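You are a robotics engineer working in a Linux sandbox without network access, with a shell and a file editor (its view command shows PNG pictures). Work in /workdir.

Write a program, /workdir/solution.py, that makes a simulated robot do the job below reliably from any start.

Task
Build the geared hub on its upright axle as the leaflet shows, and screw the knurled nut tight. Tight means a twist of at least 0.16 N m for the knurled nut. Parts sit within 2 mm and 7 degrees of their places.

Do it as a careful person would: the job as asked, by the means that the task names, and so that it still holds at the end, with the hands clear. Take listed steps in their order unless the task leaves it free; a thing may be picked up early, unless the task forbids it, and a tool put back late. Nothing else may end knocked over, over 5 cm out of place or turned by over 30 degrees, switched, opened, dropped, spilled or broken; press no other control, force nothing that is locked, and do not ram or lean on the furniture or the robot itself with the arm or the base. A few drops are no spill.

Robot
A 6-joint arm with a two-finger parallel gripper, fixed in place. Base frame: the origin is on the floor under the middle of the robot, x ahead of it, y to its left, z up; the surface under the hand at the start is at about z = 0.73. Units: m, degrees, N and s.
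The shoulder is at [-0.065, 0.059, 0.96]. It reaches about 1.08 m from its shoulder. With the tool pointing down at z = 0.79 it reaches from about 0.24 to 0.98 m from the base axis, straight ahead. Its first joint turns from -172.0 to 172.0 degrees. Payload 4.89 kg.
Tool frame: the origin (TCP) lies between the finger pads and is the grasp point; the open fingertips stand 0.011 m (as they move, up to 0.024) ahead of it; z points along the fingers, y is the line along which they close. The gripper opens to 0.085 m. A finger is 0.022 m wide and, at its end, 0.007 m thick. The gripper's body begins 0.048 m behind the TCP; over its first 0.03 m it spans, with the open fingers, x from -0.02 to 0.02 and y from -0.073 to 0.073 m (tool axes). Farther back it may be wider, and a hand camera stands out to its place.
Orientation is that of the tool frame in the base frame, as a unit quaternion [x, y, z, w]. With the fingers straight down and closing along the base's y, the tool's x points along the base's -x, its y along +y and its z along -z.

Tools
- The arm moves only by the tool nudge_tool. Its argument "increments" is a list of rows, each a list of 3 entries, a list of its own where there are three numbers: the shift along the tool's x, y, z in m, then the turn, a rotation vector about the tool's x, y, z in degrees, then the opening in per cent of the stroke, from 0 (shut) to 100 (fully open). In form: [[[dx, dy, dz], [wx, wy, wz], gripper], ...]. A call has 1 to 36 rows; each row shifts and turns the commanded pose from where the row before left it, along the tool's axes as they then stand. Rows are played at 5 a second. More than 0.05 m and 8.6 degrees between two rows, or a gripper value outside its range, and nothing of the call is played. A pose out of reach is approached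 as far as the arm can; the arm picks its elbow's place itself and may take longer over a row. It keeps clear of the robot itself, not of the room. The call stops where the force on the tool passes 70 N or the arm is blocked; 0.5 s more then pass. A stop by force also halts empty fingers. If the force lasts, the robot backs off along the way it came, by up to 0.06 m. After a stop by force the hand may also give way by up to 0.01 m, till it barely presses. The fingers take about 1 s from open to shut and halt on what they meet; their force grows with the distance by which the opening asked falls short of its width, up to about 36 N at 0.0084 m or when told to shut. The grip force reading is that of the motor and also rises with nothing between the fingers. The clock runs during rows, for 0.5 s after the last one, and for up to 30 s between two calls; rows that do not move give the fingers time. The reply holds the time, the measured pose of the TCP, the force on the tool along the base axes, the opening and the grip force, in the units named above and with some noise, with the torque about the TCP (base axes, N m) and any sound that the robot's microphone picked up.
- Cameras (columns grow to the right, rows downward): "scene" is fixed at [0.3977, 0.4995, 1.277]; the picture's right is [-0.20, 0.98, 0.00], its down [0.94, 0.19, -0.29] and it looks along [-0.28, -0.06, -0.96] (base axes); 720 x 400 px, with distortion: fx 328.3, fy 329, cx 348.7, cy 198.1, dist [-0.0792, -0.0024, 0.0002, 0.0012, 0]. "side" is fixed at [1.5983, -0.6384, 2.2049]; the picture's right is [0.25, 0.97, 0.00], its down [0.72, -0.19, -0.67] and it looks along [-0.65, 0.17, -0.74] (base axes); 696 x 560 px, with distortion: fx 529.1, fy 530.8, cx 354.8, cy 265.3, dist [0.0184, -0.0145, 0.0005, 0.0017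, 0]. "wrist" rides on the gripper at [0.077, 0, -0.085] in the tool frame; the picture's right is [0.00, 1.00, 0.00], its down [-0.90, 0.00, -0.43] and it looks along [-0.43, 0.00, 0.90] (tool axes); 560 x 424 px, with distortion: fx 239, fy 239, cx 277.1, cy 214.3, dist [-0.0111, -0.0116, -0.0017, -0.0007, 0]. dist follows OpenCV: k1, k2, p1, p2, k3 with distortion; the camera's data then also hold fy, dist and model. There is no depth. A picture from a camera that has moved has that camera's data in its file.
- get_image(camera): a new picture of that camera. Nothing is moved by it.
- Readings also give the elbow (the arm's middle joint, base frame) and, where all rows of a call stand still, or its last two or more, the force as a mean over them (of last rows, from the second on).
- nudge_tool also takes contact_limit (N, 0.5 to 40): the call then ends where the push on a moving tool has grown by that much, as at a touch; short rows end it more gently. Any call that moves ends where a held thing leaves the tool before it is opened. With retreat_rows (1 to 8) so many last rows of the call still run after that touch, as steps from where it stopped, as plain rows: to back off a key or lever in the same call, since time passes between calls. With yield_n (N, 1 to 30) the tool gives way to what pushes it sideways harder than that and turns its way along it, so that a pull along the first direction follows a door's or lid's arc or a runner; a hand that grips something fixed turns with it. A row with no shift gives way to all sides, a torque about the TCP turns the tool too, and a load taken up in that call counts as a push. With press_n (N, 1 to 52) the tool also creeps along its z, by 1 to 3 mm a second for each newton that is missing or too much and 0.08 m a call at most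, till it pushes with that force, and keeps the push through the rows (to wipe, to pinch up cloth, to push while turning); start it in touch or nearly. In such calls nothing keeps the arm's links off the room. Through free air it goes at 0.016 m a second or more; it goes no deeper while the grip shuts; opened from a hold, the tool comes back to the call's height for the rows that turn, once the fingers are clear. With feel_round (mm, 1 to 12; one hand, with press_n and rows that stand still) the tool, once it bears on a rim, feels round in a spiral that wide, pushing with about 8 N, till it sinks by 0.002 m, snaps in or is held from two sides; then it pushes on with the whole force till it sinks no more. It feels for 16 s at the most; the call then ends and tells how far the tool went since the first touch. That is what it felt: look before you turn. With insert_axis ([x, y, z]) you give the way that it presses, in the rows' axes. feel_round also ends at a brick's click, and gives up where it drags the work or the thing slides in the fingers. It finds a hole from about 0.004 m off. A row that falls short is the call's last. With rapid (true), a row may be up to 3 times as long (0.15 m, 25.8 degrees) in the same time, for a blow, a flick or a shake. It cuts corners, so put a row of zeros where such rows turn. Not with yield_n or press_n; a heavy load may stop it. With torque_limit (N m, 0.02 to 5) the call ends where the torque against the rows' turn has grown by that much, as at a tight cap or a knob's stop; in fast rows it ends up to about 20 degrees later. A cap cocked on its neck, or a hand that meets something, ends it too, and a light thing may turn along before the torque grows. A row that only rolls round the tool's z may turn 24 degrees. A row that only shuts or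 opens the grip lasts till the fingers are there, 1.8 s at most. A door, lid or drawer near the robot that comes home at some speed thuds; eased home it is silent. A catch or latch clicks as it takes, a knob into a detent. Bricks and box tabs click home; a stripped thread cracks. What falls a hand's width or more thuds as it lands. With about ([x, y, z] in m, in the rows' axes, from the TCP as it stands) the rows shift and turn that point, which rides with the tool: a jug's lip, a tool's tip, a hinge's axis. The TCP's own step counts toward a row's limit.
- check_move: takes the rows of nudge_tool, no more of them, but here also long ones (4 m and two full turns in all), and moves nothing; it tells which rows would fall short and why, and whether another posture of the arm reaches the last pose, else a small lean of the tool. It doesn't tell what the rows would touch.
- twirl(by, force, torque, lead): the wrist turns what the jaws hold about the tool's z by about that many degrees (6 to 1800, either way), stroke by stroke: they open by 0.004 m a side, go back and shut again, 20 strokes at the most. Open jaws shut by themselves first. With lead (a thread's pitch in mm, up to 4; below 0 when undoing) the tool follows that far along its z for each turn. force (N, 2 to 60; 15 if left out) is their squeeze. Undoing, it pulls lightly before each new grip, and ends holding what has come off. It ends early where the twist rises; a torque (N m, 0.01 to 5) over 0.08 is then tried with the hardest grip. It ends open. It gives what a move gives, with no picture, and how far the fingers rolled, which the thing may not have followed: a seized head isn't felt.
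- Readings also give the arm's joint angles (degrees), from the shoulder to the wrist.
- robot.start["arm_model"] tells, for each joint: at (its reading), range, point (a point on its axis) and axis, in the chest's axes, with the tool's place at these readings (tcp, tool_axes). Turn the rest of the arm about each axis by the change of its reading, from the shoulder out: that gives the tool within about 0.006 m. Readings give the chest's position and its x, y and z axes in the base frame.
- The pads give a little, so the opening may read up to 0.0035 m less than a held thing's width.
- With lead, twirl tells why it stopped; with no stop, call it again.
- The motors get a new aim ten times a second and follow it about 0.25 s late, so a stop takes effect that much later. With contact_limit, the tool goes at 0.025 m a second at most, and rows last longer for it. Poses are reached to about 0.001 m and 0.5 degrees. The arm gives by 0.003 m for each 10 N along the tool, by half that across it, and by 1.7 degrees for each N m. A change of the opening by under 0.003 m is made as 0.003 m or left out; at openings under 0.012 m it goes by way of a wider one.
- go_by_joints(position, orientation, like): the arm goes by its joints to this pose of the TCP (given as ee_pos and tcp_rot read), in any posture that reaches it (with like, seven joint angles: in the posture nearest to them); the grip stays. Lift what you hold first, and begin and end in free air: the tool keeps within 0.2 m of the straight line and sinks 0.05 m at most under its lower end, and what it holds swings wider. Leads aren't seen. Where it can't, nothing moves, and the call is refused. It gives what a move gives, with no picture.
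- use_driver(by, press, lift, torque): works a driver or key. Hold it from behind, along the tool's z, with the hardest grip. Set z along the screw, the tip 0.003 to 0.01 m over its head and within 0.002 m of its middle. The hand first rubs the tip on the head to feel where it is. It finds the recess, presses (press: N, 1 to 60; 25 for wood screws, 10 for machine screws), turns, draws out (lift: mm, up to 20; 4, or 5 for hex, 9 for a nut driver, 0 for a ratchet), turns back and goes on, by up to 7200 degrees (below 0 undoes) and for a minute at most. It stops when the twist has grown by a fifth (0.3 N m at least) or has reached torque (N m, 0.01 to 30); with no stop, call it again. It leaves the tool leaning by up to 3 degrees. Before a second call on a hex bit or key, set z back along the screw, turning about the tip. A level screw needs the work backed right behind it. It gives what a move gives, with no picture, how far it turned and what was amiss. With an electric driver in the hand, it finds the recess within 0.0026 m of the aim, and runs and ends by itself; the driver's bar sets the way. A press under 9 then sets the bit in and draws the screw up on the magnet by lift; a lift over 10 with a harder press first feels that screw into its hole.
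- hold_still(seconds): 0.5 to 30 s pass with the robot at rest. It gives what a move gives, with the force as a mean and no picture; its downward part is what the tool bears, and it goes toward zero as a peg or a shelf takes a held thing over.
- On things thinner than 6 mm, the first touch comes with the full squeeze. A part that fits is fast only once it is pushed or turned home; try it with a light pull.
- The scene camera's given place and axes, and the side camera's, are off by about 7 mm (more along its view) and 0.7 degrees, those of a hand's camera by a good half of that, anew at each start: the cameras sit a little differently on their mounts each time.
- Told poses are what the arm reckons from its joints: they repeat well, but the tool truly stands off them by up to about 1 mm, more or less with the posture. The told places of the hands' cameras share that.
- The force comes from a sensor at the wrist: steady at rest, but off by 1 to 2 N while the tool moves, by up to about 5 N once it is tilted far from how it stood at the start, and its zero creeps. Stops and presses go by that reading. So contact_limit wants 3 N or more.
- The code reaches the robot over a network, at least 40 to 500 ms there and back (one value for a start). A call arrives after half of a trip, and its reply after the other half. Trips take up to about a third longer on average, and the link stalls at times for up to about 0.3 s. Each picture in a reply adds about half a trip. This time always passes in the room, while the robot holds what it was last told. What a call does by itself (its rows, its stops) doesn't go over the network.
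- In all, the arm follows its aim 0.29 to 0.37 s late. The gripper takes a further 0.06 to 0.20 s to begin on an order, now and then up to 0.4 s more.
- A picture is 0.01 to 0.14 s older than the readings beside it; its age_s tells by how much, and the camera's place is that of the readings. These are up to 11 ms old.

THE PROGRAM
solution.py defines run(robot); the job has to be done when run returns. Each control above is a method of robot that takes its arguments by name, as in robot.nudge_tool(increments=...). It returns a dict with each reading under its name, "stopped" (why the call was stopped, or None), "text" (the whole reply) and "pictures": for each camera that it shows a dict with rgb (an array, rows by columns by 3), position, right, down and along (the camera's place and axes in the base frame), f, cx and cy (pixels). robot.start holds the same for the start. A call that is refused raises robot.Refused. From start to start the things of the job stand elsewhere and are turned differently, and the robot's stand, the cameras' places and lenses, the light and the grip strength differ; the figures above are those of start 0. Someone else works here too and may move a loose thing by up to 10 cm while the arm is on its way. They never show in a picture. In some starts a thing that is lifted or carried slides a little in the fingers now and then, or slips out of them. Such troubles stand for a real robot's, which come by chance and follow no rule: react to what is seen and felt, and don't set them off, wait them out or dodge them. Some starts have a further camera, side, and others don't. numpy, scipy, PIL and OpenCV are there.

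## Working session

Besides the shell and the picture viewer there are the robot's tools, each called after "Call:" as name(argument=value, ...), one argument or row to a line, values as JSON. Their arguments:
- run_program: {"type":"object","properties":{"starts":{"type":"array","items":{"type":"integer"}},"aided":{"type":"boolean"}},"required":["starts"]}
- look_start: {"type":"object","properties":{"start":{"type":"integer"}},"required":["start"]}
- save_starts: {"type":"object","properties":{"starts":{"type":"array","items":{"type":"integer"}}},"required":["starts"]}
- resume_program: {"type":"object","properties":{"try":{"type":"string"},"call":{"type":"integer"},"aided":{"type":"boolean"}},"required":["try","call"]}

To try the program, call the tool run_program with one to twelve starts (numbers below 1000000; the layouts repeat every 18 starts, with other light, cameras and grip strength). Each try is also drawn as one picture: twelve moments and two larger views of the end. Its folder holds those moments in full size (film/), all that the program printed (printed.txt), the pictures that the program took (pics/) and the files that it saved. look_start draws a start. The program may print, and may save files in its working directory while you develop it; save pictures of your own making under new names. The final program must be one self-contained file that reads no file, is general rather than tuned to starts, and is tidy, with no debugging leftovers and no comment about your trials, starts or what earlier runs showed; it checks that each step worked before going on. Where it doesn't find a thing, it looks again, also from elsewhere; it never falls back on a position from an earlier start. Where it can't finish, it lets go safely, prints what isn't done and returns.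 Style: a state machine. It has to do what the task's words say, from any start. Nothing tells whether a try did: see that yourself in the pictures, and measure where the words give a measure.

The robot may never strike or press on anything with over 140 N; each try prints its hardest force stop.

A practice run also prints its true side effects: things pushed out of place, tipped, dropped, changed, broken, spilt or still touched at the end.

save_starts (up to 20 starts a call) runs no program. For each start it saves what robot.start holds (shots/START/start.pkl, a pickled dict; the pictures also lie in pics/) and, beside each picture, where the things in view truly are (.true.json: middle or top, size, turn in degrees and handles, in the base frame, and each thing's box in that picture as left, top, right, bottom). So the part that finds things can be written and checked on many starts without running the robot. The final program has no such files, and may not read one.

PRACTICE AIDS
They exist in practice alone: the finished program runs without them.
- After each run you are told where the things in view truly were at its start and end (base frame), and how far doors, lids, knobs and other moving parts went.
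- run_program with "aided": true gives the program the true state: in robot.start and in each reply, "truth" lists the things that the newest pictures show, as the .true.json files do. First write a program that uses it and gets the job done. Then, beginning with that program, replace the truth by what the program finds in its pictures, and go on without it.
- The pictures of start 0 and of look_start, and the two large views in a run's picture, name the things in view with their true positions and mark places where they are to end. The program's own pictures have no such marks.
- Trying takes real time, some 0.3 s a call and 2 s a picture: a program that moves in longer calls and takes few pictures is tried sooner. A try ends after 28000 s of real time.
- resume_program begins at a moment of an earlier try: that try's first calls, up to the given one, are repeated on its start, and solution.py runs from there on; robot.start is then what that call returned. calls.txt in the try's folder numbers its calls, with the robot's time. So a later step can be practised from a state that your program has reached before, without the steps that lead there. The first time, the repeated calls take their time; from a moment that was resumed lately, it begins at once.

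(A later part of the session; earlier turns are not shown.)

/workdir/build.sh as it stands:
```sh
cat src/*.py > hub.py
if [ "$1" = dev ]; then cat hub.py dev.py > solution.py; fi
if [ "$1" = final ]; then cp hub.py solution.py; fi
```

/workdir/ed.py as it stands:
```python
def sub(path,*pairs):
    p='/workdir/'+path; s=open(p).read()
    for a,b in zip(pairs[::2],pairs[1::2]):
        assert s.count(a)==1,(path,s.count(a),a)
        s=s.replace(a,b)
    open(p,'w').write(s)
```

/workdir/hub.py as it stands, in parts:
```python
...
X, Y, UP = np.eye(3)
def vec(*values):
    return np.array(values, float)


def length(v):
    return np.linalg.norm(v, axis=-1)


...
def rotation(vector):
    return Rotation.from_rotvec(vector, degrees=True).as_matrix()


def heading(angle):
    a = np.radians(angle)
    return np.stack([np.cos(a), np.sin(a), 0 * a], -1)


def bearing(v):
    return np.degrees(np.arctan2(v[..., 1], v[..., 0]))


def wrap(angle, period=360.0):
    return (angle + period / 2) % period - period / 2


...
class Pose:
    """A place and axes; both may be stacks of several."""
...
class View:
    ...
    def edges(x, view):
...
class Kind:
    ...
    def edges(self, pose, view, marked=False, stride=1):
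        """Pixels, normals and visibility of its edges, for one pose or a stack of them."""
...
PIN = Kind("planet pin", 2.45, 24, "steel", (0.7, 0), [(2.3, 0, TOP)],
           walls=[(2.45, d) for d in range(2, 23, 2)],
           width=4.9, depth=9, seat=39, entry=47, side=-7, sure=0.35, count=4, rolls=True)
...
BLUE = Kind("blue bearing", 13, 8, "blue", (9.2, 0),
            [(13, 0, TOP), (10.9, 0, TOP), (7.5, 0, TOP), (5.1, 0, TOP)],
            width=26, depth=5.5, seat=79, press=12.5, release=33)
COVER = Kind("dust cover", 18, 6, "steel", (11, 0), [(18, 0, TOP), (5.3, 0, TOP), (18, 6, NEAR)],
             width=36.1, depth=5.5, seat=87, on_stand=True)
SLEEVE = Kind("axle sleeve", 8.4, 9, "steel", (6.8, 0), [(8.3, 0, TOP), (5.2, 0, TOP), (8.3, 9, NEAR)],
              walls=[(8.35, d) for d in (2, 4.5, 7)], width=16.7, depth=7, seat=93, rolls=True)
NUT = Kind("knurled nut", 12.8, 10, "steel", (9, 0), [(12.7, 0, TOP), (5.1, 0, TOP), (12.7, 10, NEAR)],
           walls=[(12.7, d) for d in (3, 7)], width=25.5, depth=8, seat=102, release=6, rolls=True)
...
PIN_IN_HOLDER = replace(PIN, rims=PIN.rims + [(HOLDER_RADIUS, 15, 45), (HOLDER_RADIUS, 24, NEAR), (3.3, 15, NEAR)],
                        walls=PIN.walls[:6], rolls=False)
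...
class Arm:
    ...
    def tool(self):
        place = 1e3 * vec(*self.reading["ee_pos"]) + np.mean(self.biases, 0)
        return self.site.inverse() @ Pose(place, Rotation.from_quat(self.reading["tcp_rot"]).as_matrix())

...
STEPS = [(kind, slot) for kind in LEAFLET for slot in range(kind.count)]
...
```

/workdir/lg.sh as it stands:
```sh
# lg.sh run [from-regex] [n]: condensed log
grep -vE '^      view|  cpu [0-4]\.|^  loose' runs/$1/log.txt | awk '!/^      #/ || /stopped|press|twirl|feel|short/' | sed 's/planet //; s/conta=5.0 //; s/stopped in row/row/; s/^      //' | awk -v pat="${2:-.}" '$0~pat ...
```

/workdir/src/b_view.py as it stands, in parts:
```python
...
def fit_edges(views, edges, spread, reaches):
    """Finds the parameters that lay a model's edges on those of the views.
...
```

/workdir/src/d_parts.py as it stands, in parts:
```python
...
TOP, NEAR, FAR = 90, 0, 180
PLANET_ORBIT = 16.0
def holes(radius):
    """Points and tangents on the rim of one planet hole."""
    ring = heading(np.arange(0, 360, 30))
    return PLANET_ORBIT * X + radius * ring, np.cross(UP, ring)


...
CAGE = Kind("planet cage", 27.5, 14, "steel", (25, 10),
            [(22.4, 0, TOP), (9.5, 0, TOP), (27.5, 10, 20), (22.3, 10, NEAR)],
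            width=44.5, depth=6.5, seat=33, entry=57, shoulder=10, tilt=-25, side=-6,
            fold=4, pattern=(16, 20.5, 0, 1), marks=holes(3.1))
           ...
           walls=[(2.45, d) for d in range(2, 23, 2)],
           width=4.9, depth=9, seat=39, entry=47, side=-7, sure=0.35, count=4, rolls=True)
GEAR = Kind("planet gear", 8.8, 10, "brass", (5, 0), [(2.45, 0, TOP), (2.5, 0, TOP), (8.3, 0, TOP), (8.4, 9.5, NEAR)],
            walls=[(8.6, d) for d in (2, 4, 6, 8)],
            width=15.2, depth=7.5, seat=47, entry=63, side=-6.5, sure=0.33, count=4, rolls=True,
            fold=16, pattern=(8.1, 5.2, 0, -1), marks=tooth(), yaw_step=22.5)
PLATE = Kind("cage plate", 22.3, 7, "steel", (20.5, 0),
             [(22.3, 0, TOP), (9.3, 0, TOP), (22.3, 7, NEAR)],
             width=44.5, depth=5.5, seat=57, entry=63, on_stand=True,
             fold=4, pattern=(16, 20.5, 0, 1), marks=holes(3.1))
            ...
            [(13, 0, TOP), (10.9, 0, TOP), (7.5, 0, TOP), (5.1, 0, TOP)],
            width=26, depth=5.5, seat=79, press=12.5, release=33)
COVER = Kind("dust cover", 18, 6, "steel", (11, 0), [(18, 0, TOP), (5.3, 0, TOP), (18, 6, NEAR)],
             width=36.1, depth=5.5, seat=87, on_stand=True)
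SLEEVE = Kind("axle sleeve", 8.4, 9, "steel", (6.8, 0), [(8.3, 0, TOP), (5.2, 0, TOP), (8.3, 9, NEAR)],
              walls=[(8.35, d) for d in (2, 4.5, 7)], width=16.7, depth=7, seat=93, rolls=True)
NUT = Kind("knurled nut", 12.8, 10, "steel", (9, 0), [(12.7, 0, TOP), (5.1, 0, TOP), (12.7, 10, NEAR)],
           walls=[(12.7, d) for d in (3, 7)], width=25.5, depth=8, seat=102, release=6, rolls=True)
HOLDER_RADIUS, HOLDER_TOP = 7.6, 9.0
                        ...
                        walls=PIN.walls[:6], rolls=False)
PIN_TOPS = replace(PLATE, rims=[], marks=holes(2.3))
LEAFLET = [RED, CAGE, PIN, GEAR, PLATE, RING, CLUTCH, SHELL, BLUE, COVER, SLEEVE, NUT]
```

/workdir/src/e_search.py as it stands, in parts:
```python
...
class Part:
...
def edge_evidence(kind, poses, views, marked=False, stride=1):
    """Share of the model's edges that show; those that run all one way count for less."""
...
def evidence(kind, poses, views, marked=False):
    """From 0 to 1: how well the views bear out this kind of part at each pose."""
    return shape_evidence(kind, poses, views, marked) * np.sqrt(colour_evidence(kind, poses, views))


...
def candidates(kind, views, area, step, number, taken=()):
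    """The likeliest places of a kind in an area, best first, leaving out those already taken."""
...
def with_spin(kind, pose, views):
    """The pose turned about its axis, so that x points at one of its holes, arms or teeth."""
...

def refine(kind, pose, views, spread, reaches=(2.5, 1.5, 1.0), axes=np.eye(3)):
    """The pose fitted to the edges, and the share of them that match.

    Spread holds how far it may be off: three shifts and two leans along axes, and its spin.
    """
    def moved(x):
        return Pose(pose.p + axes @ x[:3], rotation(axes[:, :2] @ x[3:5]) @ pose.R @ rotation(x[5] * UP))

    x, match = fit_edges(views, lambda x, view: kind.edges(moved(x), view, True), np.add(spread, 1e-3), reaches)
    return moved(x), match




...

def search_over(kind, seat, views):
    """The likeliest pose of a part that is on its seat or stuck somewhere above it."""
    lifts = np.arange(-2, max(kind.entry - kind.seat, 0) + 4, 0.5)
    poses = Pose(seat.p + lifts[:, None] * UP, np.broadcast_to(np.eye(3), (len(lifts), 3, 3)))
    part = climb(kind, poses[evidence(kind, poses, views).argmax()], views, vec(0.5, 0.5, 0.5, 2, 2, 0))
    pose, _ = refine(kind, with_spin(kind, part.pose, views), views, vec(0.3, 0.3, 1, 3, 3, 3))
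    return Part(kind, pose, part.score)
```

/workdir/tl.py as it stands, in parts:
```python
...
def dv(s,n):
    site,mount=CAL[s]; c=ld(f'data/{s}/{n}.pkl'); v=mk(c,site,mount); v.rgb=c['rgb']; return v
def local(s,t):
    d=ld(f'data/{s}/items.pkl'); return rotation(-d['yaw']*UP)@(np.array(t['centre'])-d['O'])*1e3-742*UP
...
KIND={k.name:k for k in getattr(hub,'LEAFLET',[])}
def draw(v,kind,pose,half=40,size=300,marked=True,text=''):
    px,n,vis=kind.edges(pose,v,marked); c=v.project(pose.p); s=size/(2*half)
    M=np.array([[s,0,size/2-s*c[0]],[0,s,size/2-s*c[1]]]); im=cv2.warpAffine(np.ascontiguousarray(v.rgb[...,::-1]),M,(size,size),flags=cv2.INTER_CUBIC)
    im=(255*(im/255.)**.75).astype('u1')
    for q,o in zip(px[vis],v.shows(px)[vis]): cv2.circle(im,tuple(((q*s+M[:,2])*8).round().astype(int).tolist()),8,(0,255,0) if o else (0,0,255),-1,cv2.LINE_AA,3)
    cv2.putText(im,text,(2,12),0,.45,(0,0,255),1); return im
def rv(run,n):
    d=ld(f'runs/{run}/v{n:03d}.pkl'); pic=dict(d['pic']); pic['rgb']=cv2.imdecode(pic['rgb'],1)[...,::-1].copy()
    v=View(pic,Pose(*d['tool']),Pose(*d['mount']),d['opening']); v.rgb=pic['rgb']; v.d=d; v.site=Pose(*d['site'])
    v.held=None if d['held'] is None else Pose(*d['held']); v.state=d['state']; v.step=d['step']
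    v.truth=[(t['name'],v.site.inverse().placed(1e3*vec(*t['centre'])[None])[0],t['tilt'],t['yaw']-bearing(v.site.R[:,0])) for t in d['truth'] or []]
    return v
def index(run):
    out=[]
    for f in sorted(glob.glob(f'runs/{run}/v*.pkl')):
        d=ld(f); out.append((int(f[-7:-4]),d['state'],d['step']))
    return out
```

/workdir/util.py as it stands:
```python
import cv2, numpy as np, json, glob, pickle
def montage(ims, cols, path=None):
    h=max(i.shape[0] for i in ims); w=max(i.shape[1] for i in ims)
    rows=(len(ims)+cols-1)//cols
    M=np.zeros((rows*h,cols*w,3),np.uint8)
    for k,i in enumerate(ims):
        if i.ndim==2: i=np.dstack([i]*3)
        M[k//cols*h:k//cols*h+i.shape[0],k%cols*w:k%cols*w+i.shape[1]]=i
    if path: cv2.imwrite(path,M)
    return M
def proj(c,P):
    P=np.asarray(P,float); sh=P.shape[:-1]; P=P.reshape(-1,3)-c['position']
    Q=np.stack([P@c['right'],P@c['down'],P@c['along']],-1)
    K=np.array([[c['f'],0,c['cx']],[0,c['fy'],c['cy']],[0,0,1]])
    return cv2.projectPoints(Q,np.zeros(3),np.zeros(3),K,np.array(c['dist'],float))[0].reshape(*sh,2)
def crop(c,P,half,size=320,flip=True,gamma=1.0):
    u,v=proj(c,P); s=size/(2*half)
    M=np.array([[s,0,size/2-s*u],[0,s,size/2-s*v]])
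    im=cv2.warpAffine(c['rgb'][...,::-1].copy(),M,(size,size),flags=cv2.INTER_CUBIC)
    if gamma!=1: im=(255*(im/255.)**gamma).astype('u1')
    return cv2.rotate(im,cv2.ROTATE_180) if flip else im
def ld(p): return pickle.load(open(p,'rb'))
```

View /workdir/t.png

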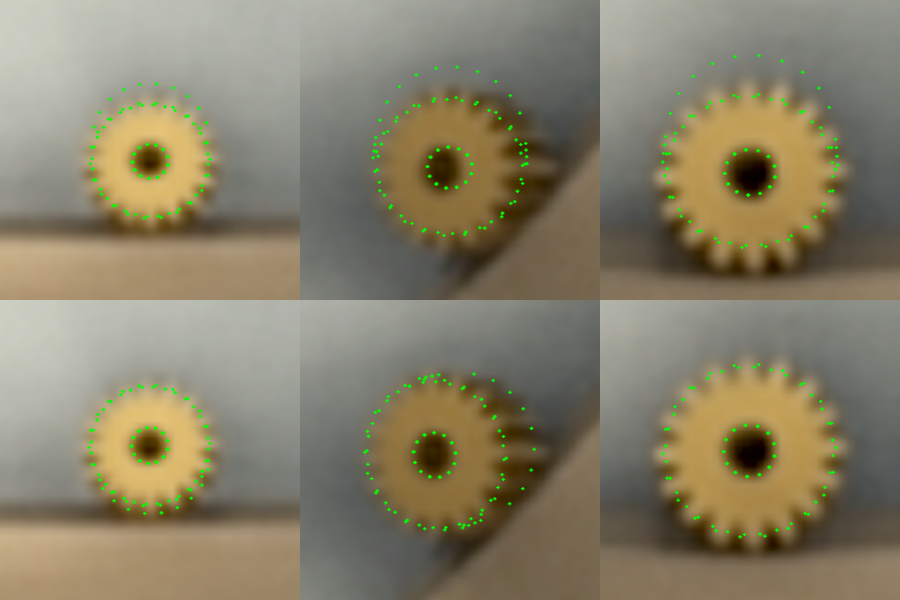

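```bash
cd /workdir && export OMP_NUM_THREADS=1 OPENBLAS_NUM_THREADS=1 && python - <<'E'
from ed import sub
s=open('src/e_search.py').read()
a=s.index('def refine(kind'); b=s.index('def search_over')
s=s[:a]+'''def refine(kind, pose, views, spread, axes=np.eye(3)):
    """The pose fitted to the edges, and the share of them that match.

    Spread holds how far it may be off: three shifts along axes, its lean and its spin.
    """
    def moved(x):
        return Pose(pose.p + axes @ x[:3], pose.R @ rotation(x[3:]))

    spread = np.add(spread, 1e-3)[[0, 1, 2, 3, 3, 4]]
    x, match = fit_edges(views, lambda x, view: kind.edges(moved(x), view, True), spread, (2.5, 2.0, 1.5, 1.0))
    return moved(x), match


def fitted(part, views):
    """The part with its spin found and its pose fitted to close views."""
    kind, pose = part.kind, with_spin(part.kind, part.pose, views)
    if pose.lean > 89:
        return Part(kind, refine(kind, pose, views, (1, 1, 0.3, 4, 3))[0], part.score)
    free, _ = refine(kind, pose, views, (2, 2, 2, 12, 3))
    if pose.lean < 1 and free.lean < 16:
        pose, _ = refine(kind, pose, views, (1, 1, 0.2, 0.2, 3))
    else:
        pose, _ = refine(kind, with_spin(kind, free, views), views, (1, 1, 1, 6, 3))
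    return Part(kind, pose, part.score)


'''+s[b:]
s=s.replace("views, vec(0.3, 0.3, 1, 3, 3, 3))","views, (0.3, 0.3, 1, 3, 3))")
open('src/e_search.py','w').write(s)
E
sh build.sh; cat > t_ref.py <<'E'
from tl import *
from multiprocessing import Pool
cv2.setNumThreads(1)
def one(kind,V,p,tilt,tag):
    c=candidates(kind,V,(p-12,p+16),1.0,2)
    if not c: return tag,kind.name,None
    f=fitted(c[0],V); free=refine(kind,with_spin(kind,c[0].pose,V),V,(2,2,2,12,3))[0]
    return tag,kind.name,dict(score=c[0].score,err=f.pose.p-p,lean0=c[0].pose.lean,lean=f.pose.lean,tilt=tilt,free=free.lean)
def job(s):
    out=[]
    if isinstance(s,int):
        d=ld(f'data/{s}/items.pkl')
        for k,t in enumerate(d['items']):
            kind=KIND[t['name']]; kind=PIN_IN_HOLDER if kind is PIN else kind
            out.append(one(kind,[dv(s,f'{n}{k:02d}') for n in('hi','ex','lo') if os.path.exists(f'data/{s}/{n}{k:02d}.pkl')],local(s,t),t['tilt'],(s,k)))
    else:
        for n,_,st in [i for i in index(s) if i[1]=='LOCATE'][::2]:
            v=rv(s,n); aim=v.tool.p+55*v.tool.axis; kind=STEPS[st][0]
            T=[t for t in v.truth if t[0]==kind.name]
            if not T: continue
            t=min(T,key=lambda t:length(t[1]-aim))
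            if length(t[1]-aim)<50: out.append(one(PIN_IN_HOLDER if kind is PIN else kind,[v,rv(s,n+1)],t[1],t[2],(s,n)))
    return out
if __name__=='__main__':
    R=sum(Pool(2).map(job,list(range(18))+['021_start7','021_start8','021_start2','021_start16']),[])
    for nm in KIND:
        A=[r for r in R if r[1]==nm]
        for r in A:
            if r[2] is None: print('MISSED',r)
            elif r[2]['tilt']%180 or length(r[2]['err'])>2 or r[2]['lean']>2: print('   ',r[:2],{k:np.round(v,2).tolist() for k,v in r[2].items()})
        F=[r[2] for r in A if r[2] and not r[2]['tilt']%180]
        if F: print(nm,len(F),*[(k,np.percentile([f[k] for f in F],[0,10,50,90,100]).round(2).tolist()) for k in('score','free')])
E
time python t_ref.py
```

```text
red bearing 7 ('score', [0.77, 0.78, 0.83, 0.86, 0.87]) ('free', [0.53, 0.7, 1.18, 2.76, 5.12])
    ((0, 9), 'planet cage') {'score': 0.73, 'err': [0.1, 1.13, 0.12], 'lean0': 23.78, 'lean': 24.54, 'tilt': 25, 'free': 24.57}
    ((4, 10), 'planet cage') {'score': 0.71, 'err': [-0.2, 0.89, -0.18], 'lean0': 18.37, 'lean': 19.54, 'tilt': 19, 'free': 19.55}
    ((5, 9), 'planet cage') {'score': 0.7, 'err': [-0.23, 0.31, -1.07], 'lean0': 21.47, 'lean': 24.01, 'tilt': 24, 'free': 23.96}
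    ((17, 10), 'planet cage') {'score': 0.59, 'err': [0.01, -1.02, 0.72], 'lean0': 17.98, 'lean': 20.5, 'tilt': 21, 'free': 20.46}
planet cage 18 ('score', [0.75, 0.76, 0.84, 0.87, 0.87]) ('free', [0.06, 0.3, 0.81, 1.42, 2.02])
planet pin 34 ('score', [0.54, 0.58, 0.61, 0.64, 0.66]) ('free', [0.05, 0.3, 0.77, 1.26, 1.82])
    ((0, 3), 'planet gear') {'score': 0.77, 'err': [-0.24, 0.23, 0.08], 'lean0': 0.0, 'lean': 34.88, 'tilt': 36, 'free': 27.12}
    ((3, 2), 'planet gear') {'score': 0.78, 'err': [-0.79, 7.2, -11.99], 'lean0': 0.0, 'lean': 0.01, 'tilt': 0, 'free': 3.34}
    ((8, 4), 'planet gear') {'score': 0.42, 'err': [0.35, 0.89, -0.14], 'lean0': 90.0, 'lean': 88.8, 'tilt': 90, 'free': 88.36}
    ((9, 7), 'planet gear') {'score': 0.37, 'err': [0.83, -1.34, -0.38], 'lean0': 90.0, 'lean': 89.89, 'tilt': 90, 'free': 88.59}
    ((12, 1), 'planet gear') {'score': 0.32, 'err': [-0.26, -1.17, -0.29], 'lean0': 90.0, 'lean': 89.35, 'tilt': 90, 'free': 89.72}
    ((16, 0), 'planet gear') {'score': 0.28, 'err': [-9.72, -10.08, 0.01], 'lean0': 0.0, 'lean': 0.02, 'tilt': 0, 'free': 4.32}
    (('021_start8', 71), 'planet gear') {'score': 0.43, 'err': [0.33, -0.76, 0.06], 'lean0': 90.0, 'lean': 89.24, 'tilt': 90, 'free': 86.7}
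    (('021_start8', 74), 'planet gear') {'score': 0.52, 'err': [-0.18, -0.16, 0.01], 'lean0': 90.0, 'lean': 89.48, 'tilt': 90, 'free': 89.47}
    (('021_start8', 101), 'planet gear') {'score': 0.5, 'err': [0.26, 0.02, 0.13], 'lean0': 90.0, 'lean': 89.97, 'tilt': 90, 'free': 89.9}
planet gear 85 ('score', [0.28, 0.66, 0.74, 0.79, 0.83]) ('free', [0.17, 0.58, 1.65, 2.83, 13.81])
cage plate 9 ('score', [0.84, 0.85, 0.88, 0.88, 0.89]) ('free', [0.16, 0.28, 0.79, 1.53, 1.55])
    ((5, 11), 'gear ring') {'score': 0.48, 'err': [-0.62, 0.14, -0.52], 'lean0': 18.41, 'lean': 17.84, 'tilt': 19, 'free': 17.83}
    ((6, 9), 'gear ring') {'score': 0.49, 'err': [0.01, -0.07, 0.36], 'lean0': 19.32, 'lean': 21.48, 'tilt': 23, 'free': 21.42}
    ((9, 8), 'gear ring') {'score': 0.54, 'err': [0.8, -0.84, 1.0], 'lean0': 18.11, 'lean': 20.04, 'tilt': 20, 'free': 19.82}
gear ring 18 ('score', [0.56, 0.57, 0.66, 0.72, 0.73]) ('free', [0.25, 0.27, 0.53, 0.91, 1.23])
cross clutch 6 ('score', [0.62, 0.63, 0.66, 0.71, 0.72]) ('free', [0.35, 0.74, 1.62, 3.27, 3.66])
hub shell 21 ('score', [0.71, 0.72, 0.75, 0.77, 0.8]) ('free', [0.09, 0.26, 0.47, 0.89, 0.93])
    ((6, 6), 'blue bearing') {'score': 0.87, 'err': [-0.03, 0.72, 1.3], 'lean0': 32.19, 'lean': 37.03, 'tilt': 33, 'free': 36.43}
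    ((10, 0), 'blue bearing') {'score': 0.87, 'err': [0.25, 0.52, 0.55], 'lean0': 39.9, 'lean': 43.75, 'tilt': 41, 'free': 43.76}
    ((17, 6), 'blue bearing') {'score': 0.81, 'err': [0.1, 0.41, -0.33], 'lean0': 48.6, 'lean': 51.55, 'tilt': 50, 'free': 51.43}
blue bearing 39 ('score', [0.88, 0.89, 0.91, 0.92, 0.93]) ('free', [0.67, 0.93, 1.64, 2.56, 3.72])
    ((5, 3), 'dust cover') {'score': 0.86, 'err': [-0.1, 3.07, -7.84], 'lean0': 0.0, 'lean': 0.02, 'tilt': 0, 'free': 10.06}
    ((8, 2), 'dust cover') {'score': 0.87, 'err': [0.24, 2.93, -7.88], 'lean0': 0.0, 'lean': 0.03, 'tilt': 0, 'free': 10.17}
dust cover 6 ('score', [0.85, 0.85, 0.86, 0.87, 0.87]) ('free', [5.43, 5.58, 9.84, 10.86, 11.55])
axle sleeve 18 ('score', [0.79, 0.82, 0.85, 0.86, 0.88]) ('free', [1.48, 2.22, 2.9, 4.54, 4.59])
    ((2, 2), 'knurled nut') {'score': 0.78, 'err': [1.1, 0.29, 0.46], 'lean0': 44.28, 'lean': 48.42, 'tilt': 47, 'free': 48.37}
knurled nut 17 ('score', [0.75, 0.77, 0.88, 0.91, 0.91]) ('free', [0.3, 0.59, 1.55, 1.99, 2.59])
real	0m32.133s
user	0m55.994s
sys	0m1.091s
```

```bash
cd /workdir && export OMP_NUM_THREADS=1 OPENBLAS_NUM_THREADS=1 && cat > t_g3.py <<'E'
from tl import *
run='027_start7'; I=index(run); print(I)
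ims=[]
for n,state,st in I:
    kind=STEPS[st][0]
    if state=='LOCATE' and kind is COVER: v=rv(run,n); ims.append(draw(v,kind,Pose(vec(200.05,30.37,11)),36,300))
    if state=='CARRY': v=rv(run,n); ims.append(draw(v,kind,v.tool@v.held,48,300))
    if state=='VERIFY' and n%1==0 and kind in (COVER,NUT,BLUE,SLEEVE): v=rv(run,n); ims.append(draw(v,kind,Pose(vec(.2,.7,kind.seat+kind.height/2+.4)),44,300))
montage(ims[:15],5,'t.png')
E
python t_g3.py
```

```text
[(1, 'VERIFY', 14), (2, 'VERIFY', 14), (3, 'LOCATE', 15), (4, 'LOCATE', 15), (5, 'GRASP', 15), (6, 'CARRY', 15), (7, 'VERIFY', 15), (8, 'VERIFY', 15), (9, 'LOCATE', 16), (10, 'LOCATE', 16), (11, 'GRASP', 16), (12, 'CARRY', 16), (13, 'VERIFY', 16), (14, 'VERIFY', 16), (15, 'LOCATE', 17), (16, 'LOCATE', 17), (17, 'GRASP', 17), (18, 'CARRY', 17), (19, 'VERIFY', 17), (20, 'VERIFY', 17)]
```

View /workdir/t.png

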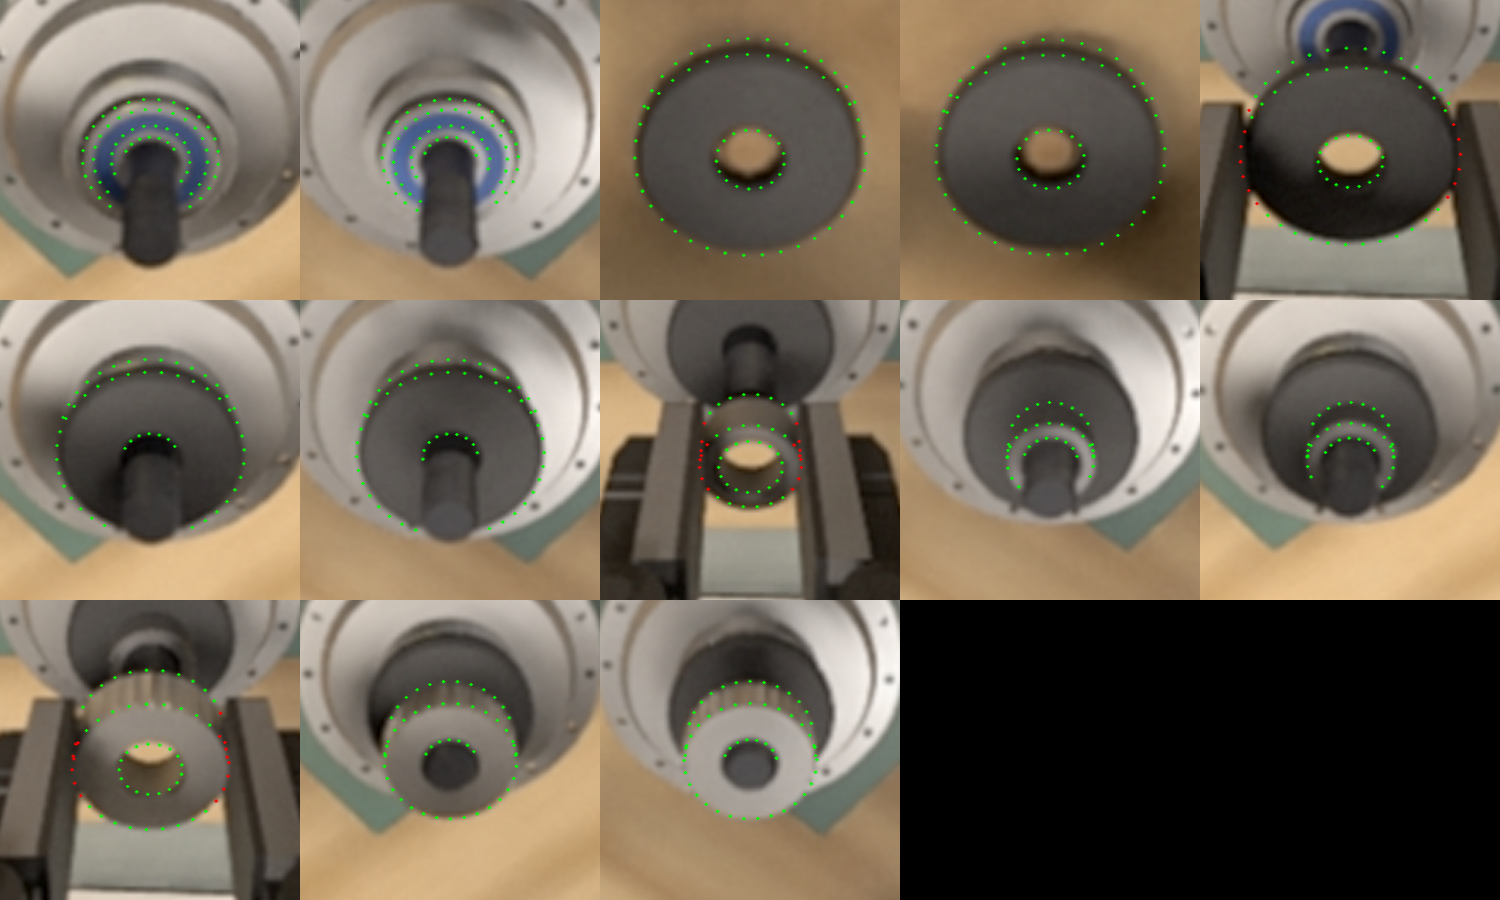

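```bash
cd /workdir && export OMP_NUM_THREADS=1 OPENBLAS_NUM_THREADS=1 && python - <<'E'
from ed import sub
sub('src/d_parts.py', '[(18, 0, TOP), (5.3, 0, TOP), (18, 6, NEAR)]', '[(17.7, 0, TOP), (5.3, 0, TOP), (17.9, 4, NEAR), (5.2, 6, FAR)]',
 'PIN_TOPS = replace(PLATE, rims=[], marks=holes(2.3))\n', '''PIN_TOPS = replace(PLATE, rims=[], marks=holes(2.3))
ON_AXLE = {PIN: replace(PIN, walls=PIN.walls[:7]),
           GEAR: replace(GEAR, rims=GEAR.rims[2:] + [(2.3, -6, TOP)], walls=GEAR.walls + [(2.45, -2), (2.45, -4)])}
''', 'seat=79,', 'seat=79.5,', 'seat=87,','seat=87.3,','seat=93,','seat=93.3,','seat=102,','seat=102.3,','press=12.5, release=33','press=12.5, release=32.5', 'release=6, rolls','release=5.7, rolls', 'sure=0.33','sure=0.3')
sub('src/e_search.py', '''    lifts = np.arange(-2, max(kind.entry - kind.seat, 0) + 4, 0.5)
''','''    lifts = np.arange(-1, 1 if kind.count > 1 else kind.entry - kind.seat + 4, 0.5)
    kind = ON_AXLE.get(kind, kind)
''')
E
sh build.sh; cat > t_ver.py <<'E'
from tl import *
from multiprocessing import Pool
cv2.setNumThreads(1)
def seat(st,spin=0):
    kind,slot=STEPS[st]; p=(kind.seat+kind.height/2)*UP
    if kind.count>1: p=p+PLANET_ORBIT*heading(spin+90*(slot-1))
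    return Pose(p)
def job(run):
    out=[]; I=[i for i in index(run) if i[1]=='VERIFY']; car=Pose(40*UP)
    for n,_,st in I[::2]:
        V=[rv(run,n),rv(run,n+1)]; kind=STEPS[st][0]
        if kind is CAGE: car=search_over(kind,seat(st),V).pose; car=Pose(car.p,rotation(wrap(bearing(car.R[:,0]),90)*UP))
        sp=bearing(car.R[:,0])
        if kind in(PIN,GEAR):
            q,m=refine(CAGE,car,V,(.3,.3,0,0,3)) if kind is PIN else refine(PIN_TOPS,Pose(car.p+19.5*UP,car.R),V,(.3,.3,0,0,3))
            out.append(('track',kind.name,bearing(q.R[:,0])-sp,m,*(q.p-car.p)[:2]))
        for tag,s in(('pos',st),('neg',st+1)):
            if s<len(STEPS):
                S=seat(s,sp); p=search_over(STEPS[s][0],S,V); out.append((tag,STEPS[s][0].name,p.score,p.pose.p[2]-S.p[2],p.pose.lean,length((p.pose.p-S.p)[:2])))
    return out
if __name__=='__main__':
    R=sum(Pool(2).map(job,sys.argv[1:]),[])
    for tag in('track','pos','neg'):
        for nm in KIND:
            A=np.array([r[2:] for r in R if r[:2]==(tag,nm)])
            if len(A): print(tag,nm,len(A),*[np.percentile(c,[0,50,100]).round(2) for c in A.T])
E
time python t_ver.py 021_start7 021_start8 021_start2 021_start16 027_start7
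```

```text
track planet pin 16 [-7.62  0.1   0.9 ] [0.68 0.71 0.78] [-0.48  0.01  0.21] [-0.43 -0.06  0.33]
track planet gear 14 [-2.97  0.18  1.17] [0.41 0.57 0.72] [-0.36  0.09  0.42] [-0.36  0.01  0.37]
pos red bearing 4 [0.73 0.75 0.77] [-0.57 -0.03  0.25] [1.98 3.12 5.23] [0.19 0.25 0.43]
pos planet cage 4 [0.83 0.85 0.87] [-0.62 -0.16 -0.07] [0.18 0.6  0.84] [0.09 0.2  0.54]
pos planet pin 16 [0.35 0.48 0.57] [-1.09  0.21  1.19] [0.83 3.11 5.06] [0.21 0.8  1.96]
pos planet gear 14 [0.33 0.42 0.49] [-0.24  0.21  0.69] [0.12 1.47 3.56] [0.07 0.42 0.99]
pos cage plate 3 [0.68 0.69 0.71] [0.   0.01 0.38] [0.11 1.27 2.21] [0.23 0.35 0.56]
pos gear ring 3 [0.48 0.48 0.5 ] [0.16 0.18 0.96] [0.15 0.49 0.51] [0.26 0.3  0.75]
pos cross clutch 3 [0.62 0.64 0.67] [-0.25 -0.24 -0.24] [0.5  0.74 0.98] [0.25 0.4  0.61]
pos hub shell 3 [0.72 0.73 0.76] [-0.4  -0.19 -0.09] [0.38 0.51 0.52] [0.17 0.18 0.83]
pos blue bearing 1 [0.79 0.79 0.79] [0.76 0.76 0.76] [2.62 2.62 2.62] [0.88 0.88 0.88]
pos dust cover 1 [0.86 0.86 0.86] [-0.24 -0.24 -0.24] [1.15 1.15 1.15] [0.67 0.67 0.67]
pos axle sleeve 1 [0.79 0.79 0.79] [0.33 0.33 0.33] [2.23 2.23 2.23] [0.71 0.71 0.71]
pos knurled nut 1 [0.76 0.76 0.76] [0.18 0.18 0.18] [2.93 2.93 2.93] [0.85 0.85 0.85]
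neg planet cage 4 [0.05 0.05 0.06] [ 9.43 10.3  10.97] [2.03 5.11 5.65] [0.04 0.43 0.85]
neg planet pin 16 [-0.03  0.05  0.17] [-3.62 -1.6   2.21] [ 1.8   4.93 16.43] [0.22 0.81 2.27]
neg planet gear 15 [0.02 0.1  0.15] [-0.87  0.3   1.03] [1.19 4.07 9.9 ] [0.19 0.99 2.11]
neg cage plate 3 [0.08 0.08 0.09] [-2.11 -1.77 -0.31] [1.17 2.91 8.81] [0.26 0.79 1.09]
neg gear ring 3 [0.31 0.34 0.35] [-0.43 -0.05  0.02] [1.46 1.93 3.07] [0.09 0.41 0.62]
neg cross clutch 3 [0.33 0.39 0.41] [-4.45 -2.64 -1.23] [1.4  1.91 6.83] [0.08 0.6  0.61]
neg hub shell 3 [0.13 0.14 0.14] [-2.7  -1.51 -0.88] [2.46 2.98 3.7 ] [0.5  0.66 0.82]
neg blue bearing 3 [0.13 0.14 0.15] [-1.88 -1.86 -0.31] [2.58 7.49 8.11] [0.36 0.54 0.75]
neg dust cover 1 [0.38 0.38 0.38] [0.41 0.41 0.41] [4.45 4.45 4.45] [1.73 1.73 1.73]
neg axle sleeve 1 [0.33 0.33 0.33] [6.66 6.66 6.66] [5.6 5.6 5.6] [0.19 0.19 0.19]
neg knurled nut 1 [0.32 0.32 0.32] [-4.01 -4.01 -4.01] [9.77 9.77 9.77] [1.73 1.73 1.73]
real	0m5.063s
user	0m8.716s
sys	0m0.258s
```

```bash
cd /workdir && export OMP_NUM_THREADS=1 OPENBLAS_NUM_THREADS=1 && cat > t_trk.py <<'E'
from tl import *
for run in sys.argv[1:]:
    I=[i for i in index(run) if i[1]=='VERIFY' and 1<=i[2]<=10]; car=Pose(40*UP); row=[]
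    for n,_,st in I[::2]:
        V=[rv(run,n),rv(run,n+1)]; kind=STEPS[st][0]
        if kind in(CAGE,PIN): q,m=refine(CAGE,car,V,(.3,.3,0,0,4))
        elif kind is GEAR: q,m=refine(PIN_TOPS,Pose(car.p+19.5*UP,car.R),V,(.3,.3,0,0,4))
        else: q,m=refine(PLATE,Pose(car.p+20.5*UP,car.R),V,(.3,.3,0,0,4))
        car=Pose(vec(*q.p[:2],40),q.R)
        T=[round(wrap(t[3],90)) for t in V[0].truth+V[1].truth if t[0]=='planet cage']
        row.append('%.1f(%s)'%(bearing(q.R[:,0]),T[0] if T else '?'))
    print(run,*row)
E
python t_trk.py 021_start7 021_start8 021_start2 021_start16; sh lg.sh 021_start16 "INSERT step 2" 26 150 | grep -v "^  climb\|^GRASP\|^LOC\|^CARRY\|held"
```

```text
021_start7 -0.1(0) 0.0(0) 0.3(0) 0.4(0) -4.8(-5) -3.2(-4) 0.0(-3) -0.2(-3) 0.8(-3) 3.6(-3)
021_start8 -0.4(0) -7.9(-7) -8.2(-8) -6.6(-7) -3.3(-3) -2.2(-3) -0.2(-3)
021_start2 -0.4(0) -0.3(0) -0.1(0) 0.1(0) -0.1(0) 0.0(0) 0.6(0) -0.6(0) -0.9(0) -3.9(0)
021_start16 -0.2(0) -0.2(0) 0.5(0) 0.1(0) -0.1(0) 0.4(0) 0.8(0) -0.3(0) -0.6(0) -4.4(0)
INSERT step 2 pin call 160
#165 t237 r3 [-0.06, -23.36, 77.77] [89.3, 0.0] w4.7 F [-0.1, 0.8, 1.0] Mz 0.01 row 3: TOUCH
VERIFY step 2 pin call 166
  over pin [-0.24, -15.93, 51.0] lean 2.8 spin 0.0 score 0.38 off [-0.04, 0.14, -0.0] TRUE [0.8, -17.4, 50.7] tilt 0 yaw 0
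  located pin [225.09, -123.94, 11.96] lean 0.1 spin -0.0 score 0.60 TRUE [225.4, -124.7, 11.7] tilt 0 yaw 0
  refine [-0.24, -0.51, -0.0] turn [0.0, 0.37, -0.0] match 0.49
INSERT step 3 pin call 193
#198 t282 r3 [23.61, -0.08, 77.87] [-180.3, -0.3] w4.7 F [-0.4, 0.3, 0.4] Mz 0.0 row 3: TOUCH
VERIFY step 3 pin call 199
  over pin [15.22, 0.08, 50.74] lean 3.9 spin 0.1 score 0.33 off [-0.72, 0.28, -0.26] TRUE [17.0, -1.0, 50.7] tilt 0 yaw 89
  located pin [175.23, -124.29, 12.05] lean 0.0 spin 0.0 score 0.59 TRUE [175.9, -124.9, 11.7] tilt 0 yaw 0
  refine [-0.35, 0.28, -0.0] turn [0.0, 0.02, 0.0] match 0.98
INSERT step 4 pin call 226
#231 t329 r3 [0.26, 22.68, 77.98] [-90.6, 0.1] w4.7 F [-0.4, -0.1, 0.4] Mz 0.02 row 3: TOUCH
```

```bash
cd /workdir && awk '/GRASP step 2/{f=1} /LOCATE step 3/{f=0} f' runs/021_start8/log.txt | grep -v "view\|cpu" | sed -n '6,32p' | cut -c1-165;  awk '/CARRY step 5/{f=1} /LOCATE step 6/{f=0} f' runs/021_start7/log.txt | grep -v "view\|cpu" | head -14 | cut -c1-165
```

```text
      #149 t249 r5 conta=5.0 [275.19, -132.38, 47.71] [89.9, -0.0] w16.7 F [0.1, -0.0, 0.8] Mz 0.02 
      #150 t250 r2 conta=5.0 [274.09, -132.48, 44.91] [89.9, -0.0] w16.3 F [-0.4, 0.4, 1.0] Mz 0.03 
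      #151 t252 r2 conta=5.0 [274.19, -132.18, 42.01] [89.9, -0.0] w16.3 F [-0.3, -0.1, 0.5] Mz 0.03 
      #152 t253 r2 conta=5.0 [274.29, -132.48, 40.01] [89.9, -0.0] w16.7 F [-0.2, -0.5, 1.1] Mz 0.03 
      #153 t255 r2 [274.39, -132.18, 39.11] [89.9, -0.1] w4.9 F [-0.2, -0.1, 0.9] Mz 0.02 
      #154 t256 r3 [274.19, -132.38, 64.31] [89.9, -0.1] w4.9 F [-0.2, 0.1, -0.2] Mz 0.02 
  held [-7.03, 0.0, 27.06] level tilt -0.1
CARRY step 2 planet pin call 154
      #155 t260 r13 [-1.21, -24.17, 163.51] [89.4, 0.0] w4.9 F [0.5, 0.1, 0.6] Mz 0.04 
      #156 t261 r1 [-0.81, -24.27, 163.41] [89.4, 0.0] w4.9 F [0.3, -0.1, 0.4] Mz 0.04 
  climb [-0.59, 0.1, 1.1] turn [-0.0, 1.49, -0.0] score 0.17 at [-0.59, -17.34, 136.7] TRUE [-0.9, -16.3, 136.6] tilt 1 yaw -1
  refine [-0.27, -0.06, -0.0] turn [-0.0, 0.33, -0.0] match 1.00
INSERT step 2 planet pin call 157
      #158 t265 r14 conta=5.0 [-1.21, -22.67, 98.02] [89.4, -0.2] w4.9 F [0.3, -0.1, 1.1] Mz 0.03 
      #159 t266 r2 conta=5.0 [-0.51, -22.67, 93.92] [89.4, -0.2] w4.9 F [-0.1, 0.1, 0.8] Mz 0.05 
      #160 t267 r2 conta=5.0 [-0.41, -22.77, 91.52] [89.4, -0.2] w4.9 F [-0.2, -0.1, 0.8] Mz 0.04 
      #161 t269 r2 conta=5.0 [-0.41, -22.37, 88.42] [89.4, -0.2] w4.9 F [-0.2, 0.0, 1.0] Mz 0.02 
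      #162 t270 r3 conta=5.0 [-0.41, -22.97, 84.12] [89.4, -0.2] w4.9 F [-0.1, -0.2, 0.5] Mz 0.03 stopped in row 3: TOUCH
      #163 t288 r5 press=10 feel_=3 [-2.11, -25.57, 75.32] [90.0, 0.6] w4.9 F [-2.4, 7.8, 8.3] Mz 0.05 the tool went since the first touch: [-0.0016, -0.003, -0.0028
      #164 t289 r1 conta=5.0 [-2.01, -25.87, 75.32] [90.0, 0.6] w4.9 F [-2.3, 6.9, 8.9] Mz 0.04 
      #165 t291 r2 [-2.01, -25.87, 75.52] [90.0, 0.6] w12.2 F [-0.1, -0.2, 0.5] Mz 0.04 
VERIFY step 2 planet pin call 165
      #166 t292 r2 [-1.72, -29.07, 101.62] [-269.9, 0.2] w12.2 F [-0.2, -0.1, 0.2] Mz 0.03 
      #167 t294 r2 [-1.72, -29.07, 101.52] [-269.9, 0.1] w85.1 F [-0.2, 0.0, 0.3] Mz 0.02 
      #168 t297 r6 [0.21, -15.67, 117.92] [-230.5, 0.0] w85.1 F [-0.1, 0.0, 0.2] Mz -0.01 
      #169 t298 r1 [0.2, -15.77, 117.92] [-230.7, 0.0] w85.1 F [0.1, -0.3, 0.2] Mz 0.0 
      #171 t301 r12 [0.31, -16.07, 117.83] [49.3, 0.2] w85.1 F [-0.0, -0.2, 0.2] Mz 0.02 
CARRY step 5 planet pin call 253
      #254 t416 r15 [-22.93, 0.62, 165.01] [-0.5, -0.2] w4.9 F [-0.0, -0.2, -0.2] Mz 0.01 
      #255 t417 r1 [-22.73, 0.62, 165.01] [-0.5, -0.2] w4.9 F [-0.0, -0.2, -0.3] Mz 0.01 
  climb [-2.36, 0.33, 1.89] turn [0.0, -4.84, 0.0] score 0.09 at [-15.73, 0.43, 137.53] TRUE [-15.0, 0.2, 138.3] tilt 1 yaw -91
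  refine [-0.47, -0.14, -0.0] turn [-0.0, 0.43, -0.0] match 0.92
INSERT step 5 planet pin call 256
      #257 t421 r14 conta=5.0 [-22.73, 1.32, 97.71] [-1.0, -0.1] w4.9 F [-0.6, 0.1, 0.2] Mz 0.02 
      #258 t422 r2 conta=5.0 [-22.93, 1.22, 95.01] [-1.0, -0.1] w4.9 F [-0.0, -0.5, 0.2] Mz 0.01 
      #259 t424 r2 conta=5.0 [-22.53, 0.32, 91.41] [-1.0, -0.1] w4.9 F [-0.3, 0.2, -0.2] Mz 0.02 
      #260 t425 r2 conta=5.0 [-22.73, 0.22, 88.81] [-1.0, -0.1] w4.9 F [-0.2, -0.3, 0.3] Mz 0.03 
      #261 t426 r3 conta=5.0 [-22.43, 0.42, 84.41] [-1.0, -0.1] w4.9 F [-0.1, 0.0, -0.3] Mz 0.0 stopped in row 3: TOUCH
      #262 t436 r5 press=10 feel_=3 [-26.23, 2.22, 76.71] [0.4, 0.7] w4.9 F [-0.7, 1.0, 0.5] Mz 0.02 the tool went since the first touch: [-0.0032, 0.0019, -0.0012] 
      #263 t437 r1 conta=5.0 [-25.53, 1.62, 76.91] [0.3, 0.5] w4.9 F [-3.1, 1.1, 2.1] Mz 0.0 
      #264 t439 r2 [-25.43, 1.62, 77.01] [0.3, 0.3] w12.2 F [0.1, -0.1, -0.5] Mz 0.0 
```

```bash
cd /workdir && export OMP_NUM_THREADS=1 OPENBLAS_NUM_THREADS=1 && cat > t_g3.py <<'E'
from tl import *
ims=[]
for run in ['021_start8','021_start7','021_start2']:
  for n,state,st in index(run):
    kind=STEPS[st][0]
    if state=='CARRY' and kind is PIN: v=rv(run,n); ims.append(draw(v,kind,v.tool@v.held,36,260,text=run[4:]+' %d'%st))
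montage(ims[:15],6,'t.png')
E
python t_g3.py
```

```text
(no output)
```

View /workdir/t.png

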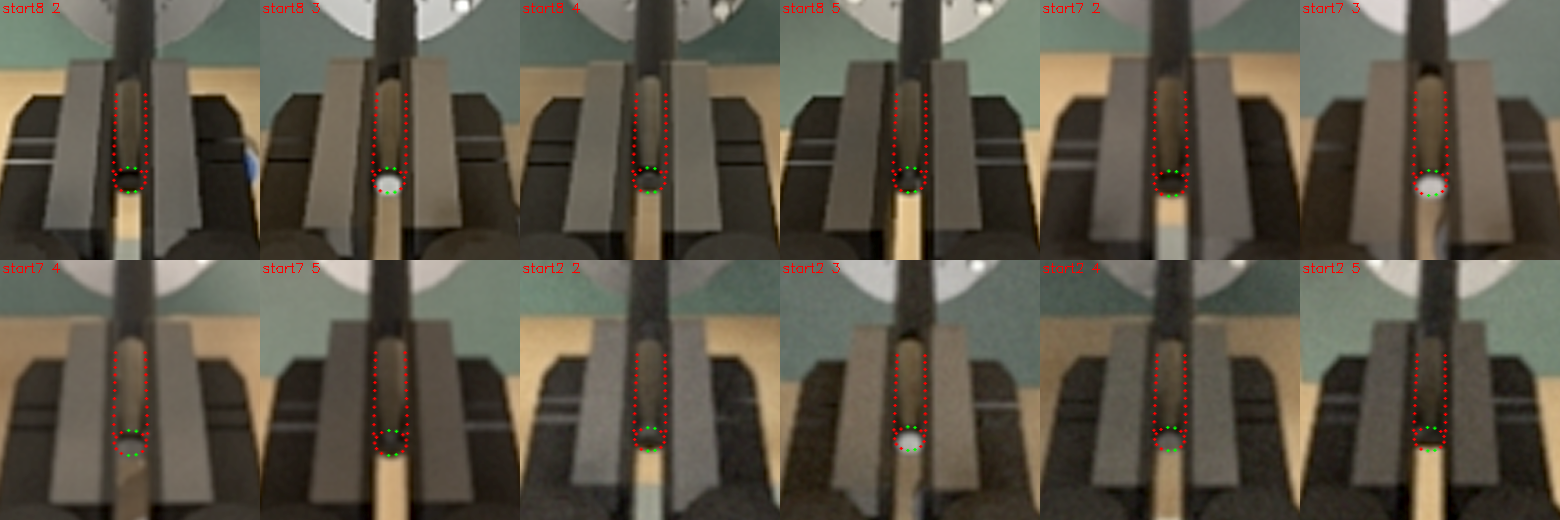

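```bash
cd /workdir && export OMP_NUM_THREADS=1 OPENBLAS_NUM_THREADS=1 && cat >> src/e_search.py <<'E'


def carrier_spin(carrier, looks, views):
    """The direction of the cage, from what stands in each of its four places."""
    spins = bearing(carrier.R[:, 0]) + np.arange(-15, 15.1, 0.25)
    upright, total = np.broadcast_to(np.eye(3), (len(spins), 3, 3)), 0
    for slot, look in enumerate(looks):
        places = PLANET_ORBIT * heading(spins + 90 * (slot - 1)) + [*carrier.p[:2], look.seat + look.height / 2]
        total += edge_evidence(look, Pose(places, upright), views)
    weights = np.maximum(total - 0.75 * total.max(), 1e-9)
    return weights @ spins / weights.sum()


def slide_in_hand(kind, held, view):
    """How far a held part seems to have slid along the pads, and the evidence for that."""
    slides = np.arange(-7, 7.1, 0.25)
    poses = Pose(held.p + slides[:, None] * X, np.broadcast_to(held.R, (len(slides), 3, 3)))
    scores = evidence(kind, view.tool @ poses, [view])
    best = (scores * (1 - 0.03 * abs(slides))).argmax()
    return slides[best], scores[best]
E
python - <<'E'
from ed import sub
sub('src/d_parts.py','PIN_TOPS = replace(PLATE, rims=[], marks=holes(2.3))\n','EMPTY_HOLE = replace(PIN, rims=[(3.1, 16, TOP)], walls=())\n')
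E
sh build.sh; cat > t_trk.py <<'E'
from tl import *
H={}
for run in sys.argv[1:]:
    I=[i for i in index(run) if i[1]=='VERIFY' and 1<=i[2]<=9]; car=Pose(40*UP); row=[]
    for n,_,st in I[::2]:
        V=[rv(run,n),rv(run,n+1)]; kind=STEPS[st][0]
        if kind is CAGE: car=search_over(CAGE,car,V).pose; car=Pose(car.p,rotation(wrap(bearing(car.R[:,0]),90)*UP))
        looks=[ON_AXLE[GEAR] if st>=6+k else ON_AXLE[PIN] if st>=2+k else EMPTY_HOLE for k in range(4)]
        s=carrier_spin(car,looks,V); car=Pose(car.p,rotation(s*UP))
        T=[round(wrap(t[3],90)) for t in V[0].truth+V[1].truth if t[0]=='planet cage']
        row.append('%.1f(%s)'%(s,T[0] if T else '?'))
    print(run,*row)
    for n,state,st in index(run):
        if state=='CARRY':
            v=rv(run,n); H.setdefault(STEPS[st][0].name,[]).append(slide_in_hand(STEPS[st][0],v.held,v))
for k,A in H.items(): A=np.array(A); print(k,len(A),*[np.percentile(c,[0,10,50,90,100]).round(2) for c in A.T])
E
python t_trk.py 021_start7 021_start8 021_start2 021_start16 027_start7
```

```text
021_start7 0.1(0) -0.2(0) -0.1(0) -0.0(0) -5.2(-5) -3.6(-4) -1.3(-3) -0.8(-3) 0.2(-3)
021_start8 -0.2(0) -7.7(-7) -8.5(-8) -7.1(-7) -3.1(-3) -1.8(-3) -1.5(-3)
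021_start2 -0.2(0) -0.3(0) -0.3(0) -0.0(0) -0.8(0) -0.2(0) 1.0(0) 0.3(0) -0.8(0)
021_start16 -0.4(0) 0.2(0) -0.2(0) -0.3(0) -0.5(0) -0.4(0) 0.6(0) 0.0(0) -0.2(0)
027_start7
red bearing 4 [-1.5  -0.97  0.38  0.68  0.75] [0.62 0.63 0.65 0.69 0.71]
planet cage 4 [-0.75 -0.75 -0.38  0.    0.  ] [0.64 0.65 0.68 0.73 0.74]
planet pin 16 [-1.25 -0.88  0.    0.25  0.5 ] [0.02 0.04 0.12 0.16 0.16]
planet gear 14 [-0.25 -0.25  0.    0.    0.5 ] [0.51 0.54 0.71 0.73 0.74]
cage plate 3 [0.   0.   0.   0.2  0.25] [0.62 0.63 0.65 0.66 0.67]
gear ring 3 [-0.75 -0.7  -0.5  -0.3  -0.25] [0.33 0.34 0.4  0.41 0.41]
cross clutch 3 [0.   0.1  0.5  0.7  0.75] [0.52 0.53 0.56 0.6  0.61]
hub shell 3 [-0.25 -0.25 -0.25 -0.05  0.  ] [0.59 0.6  0.64 0.65 0.65]
blue bearing 24 [0.   0.   0.25 0.25 0.5 ] [0.67 0.67 0.69 0.7  0.7 ]
dust cover 1 [0. 0. 0. 0. 0.] [0.56 0.56 0.56 0.56 0.56]
axle sleeve 1 [0. 0. 0. 0. 0.] [0.51 0.51 0.51 0.51 0.51]
knurled nut 1 [0. 0. 0. 0. 0.] [0.51 0.51 0.51 0.51 0.51]
```

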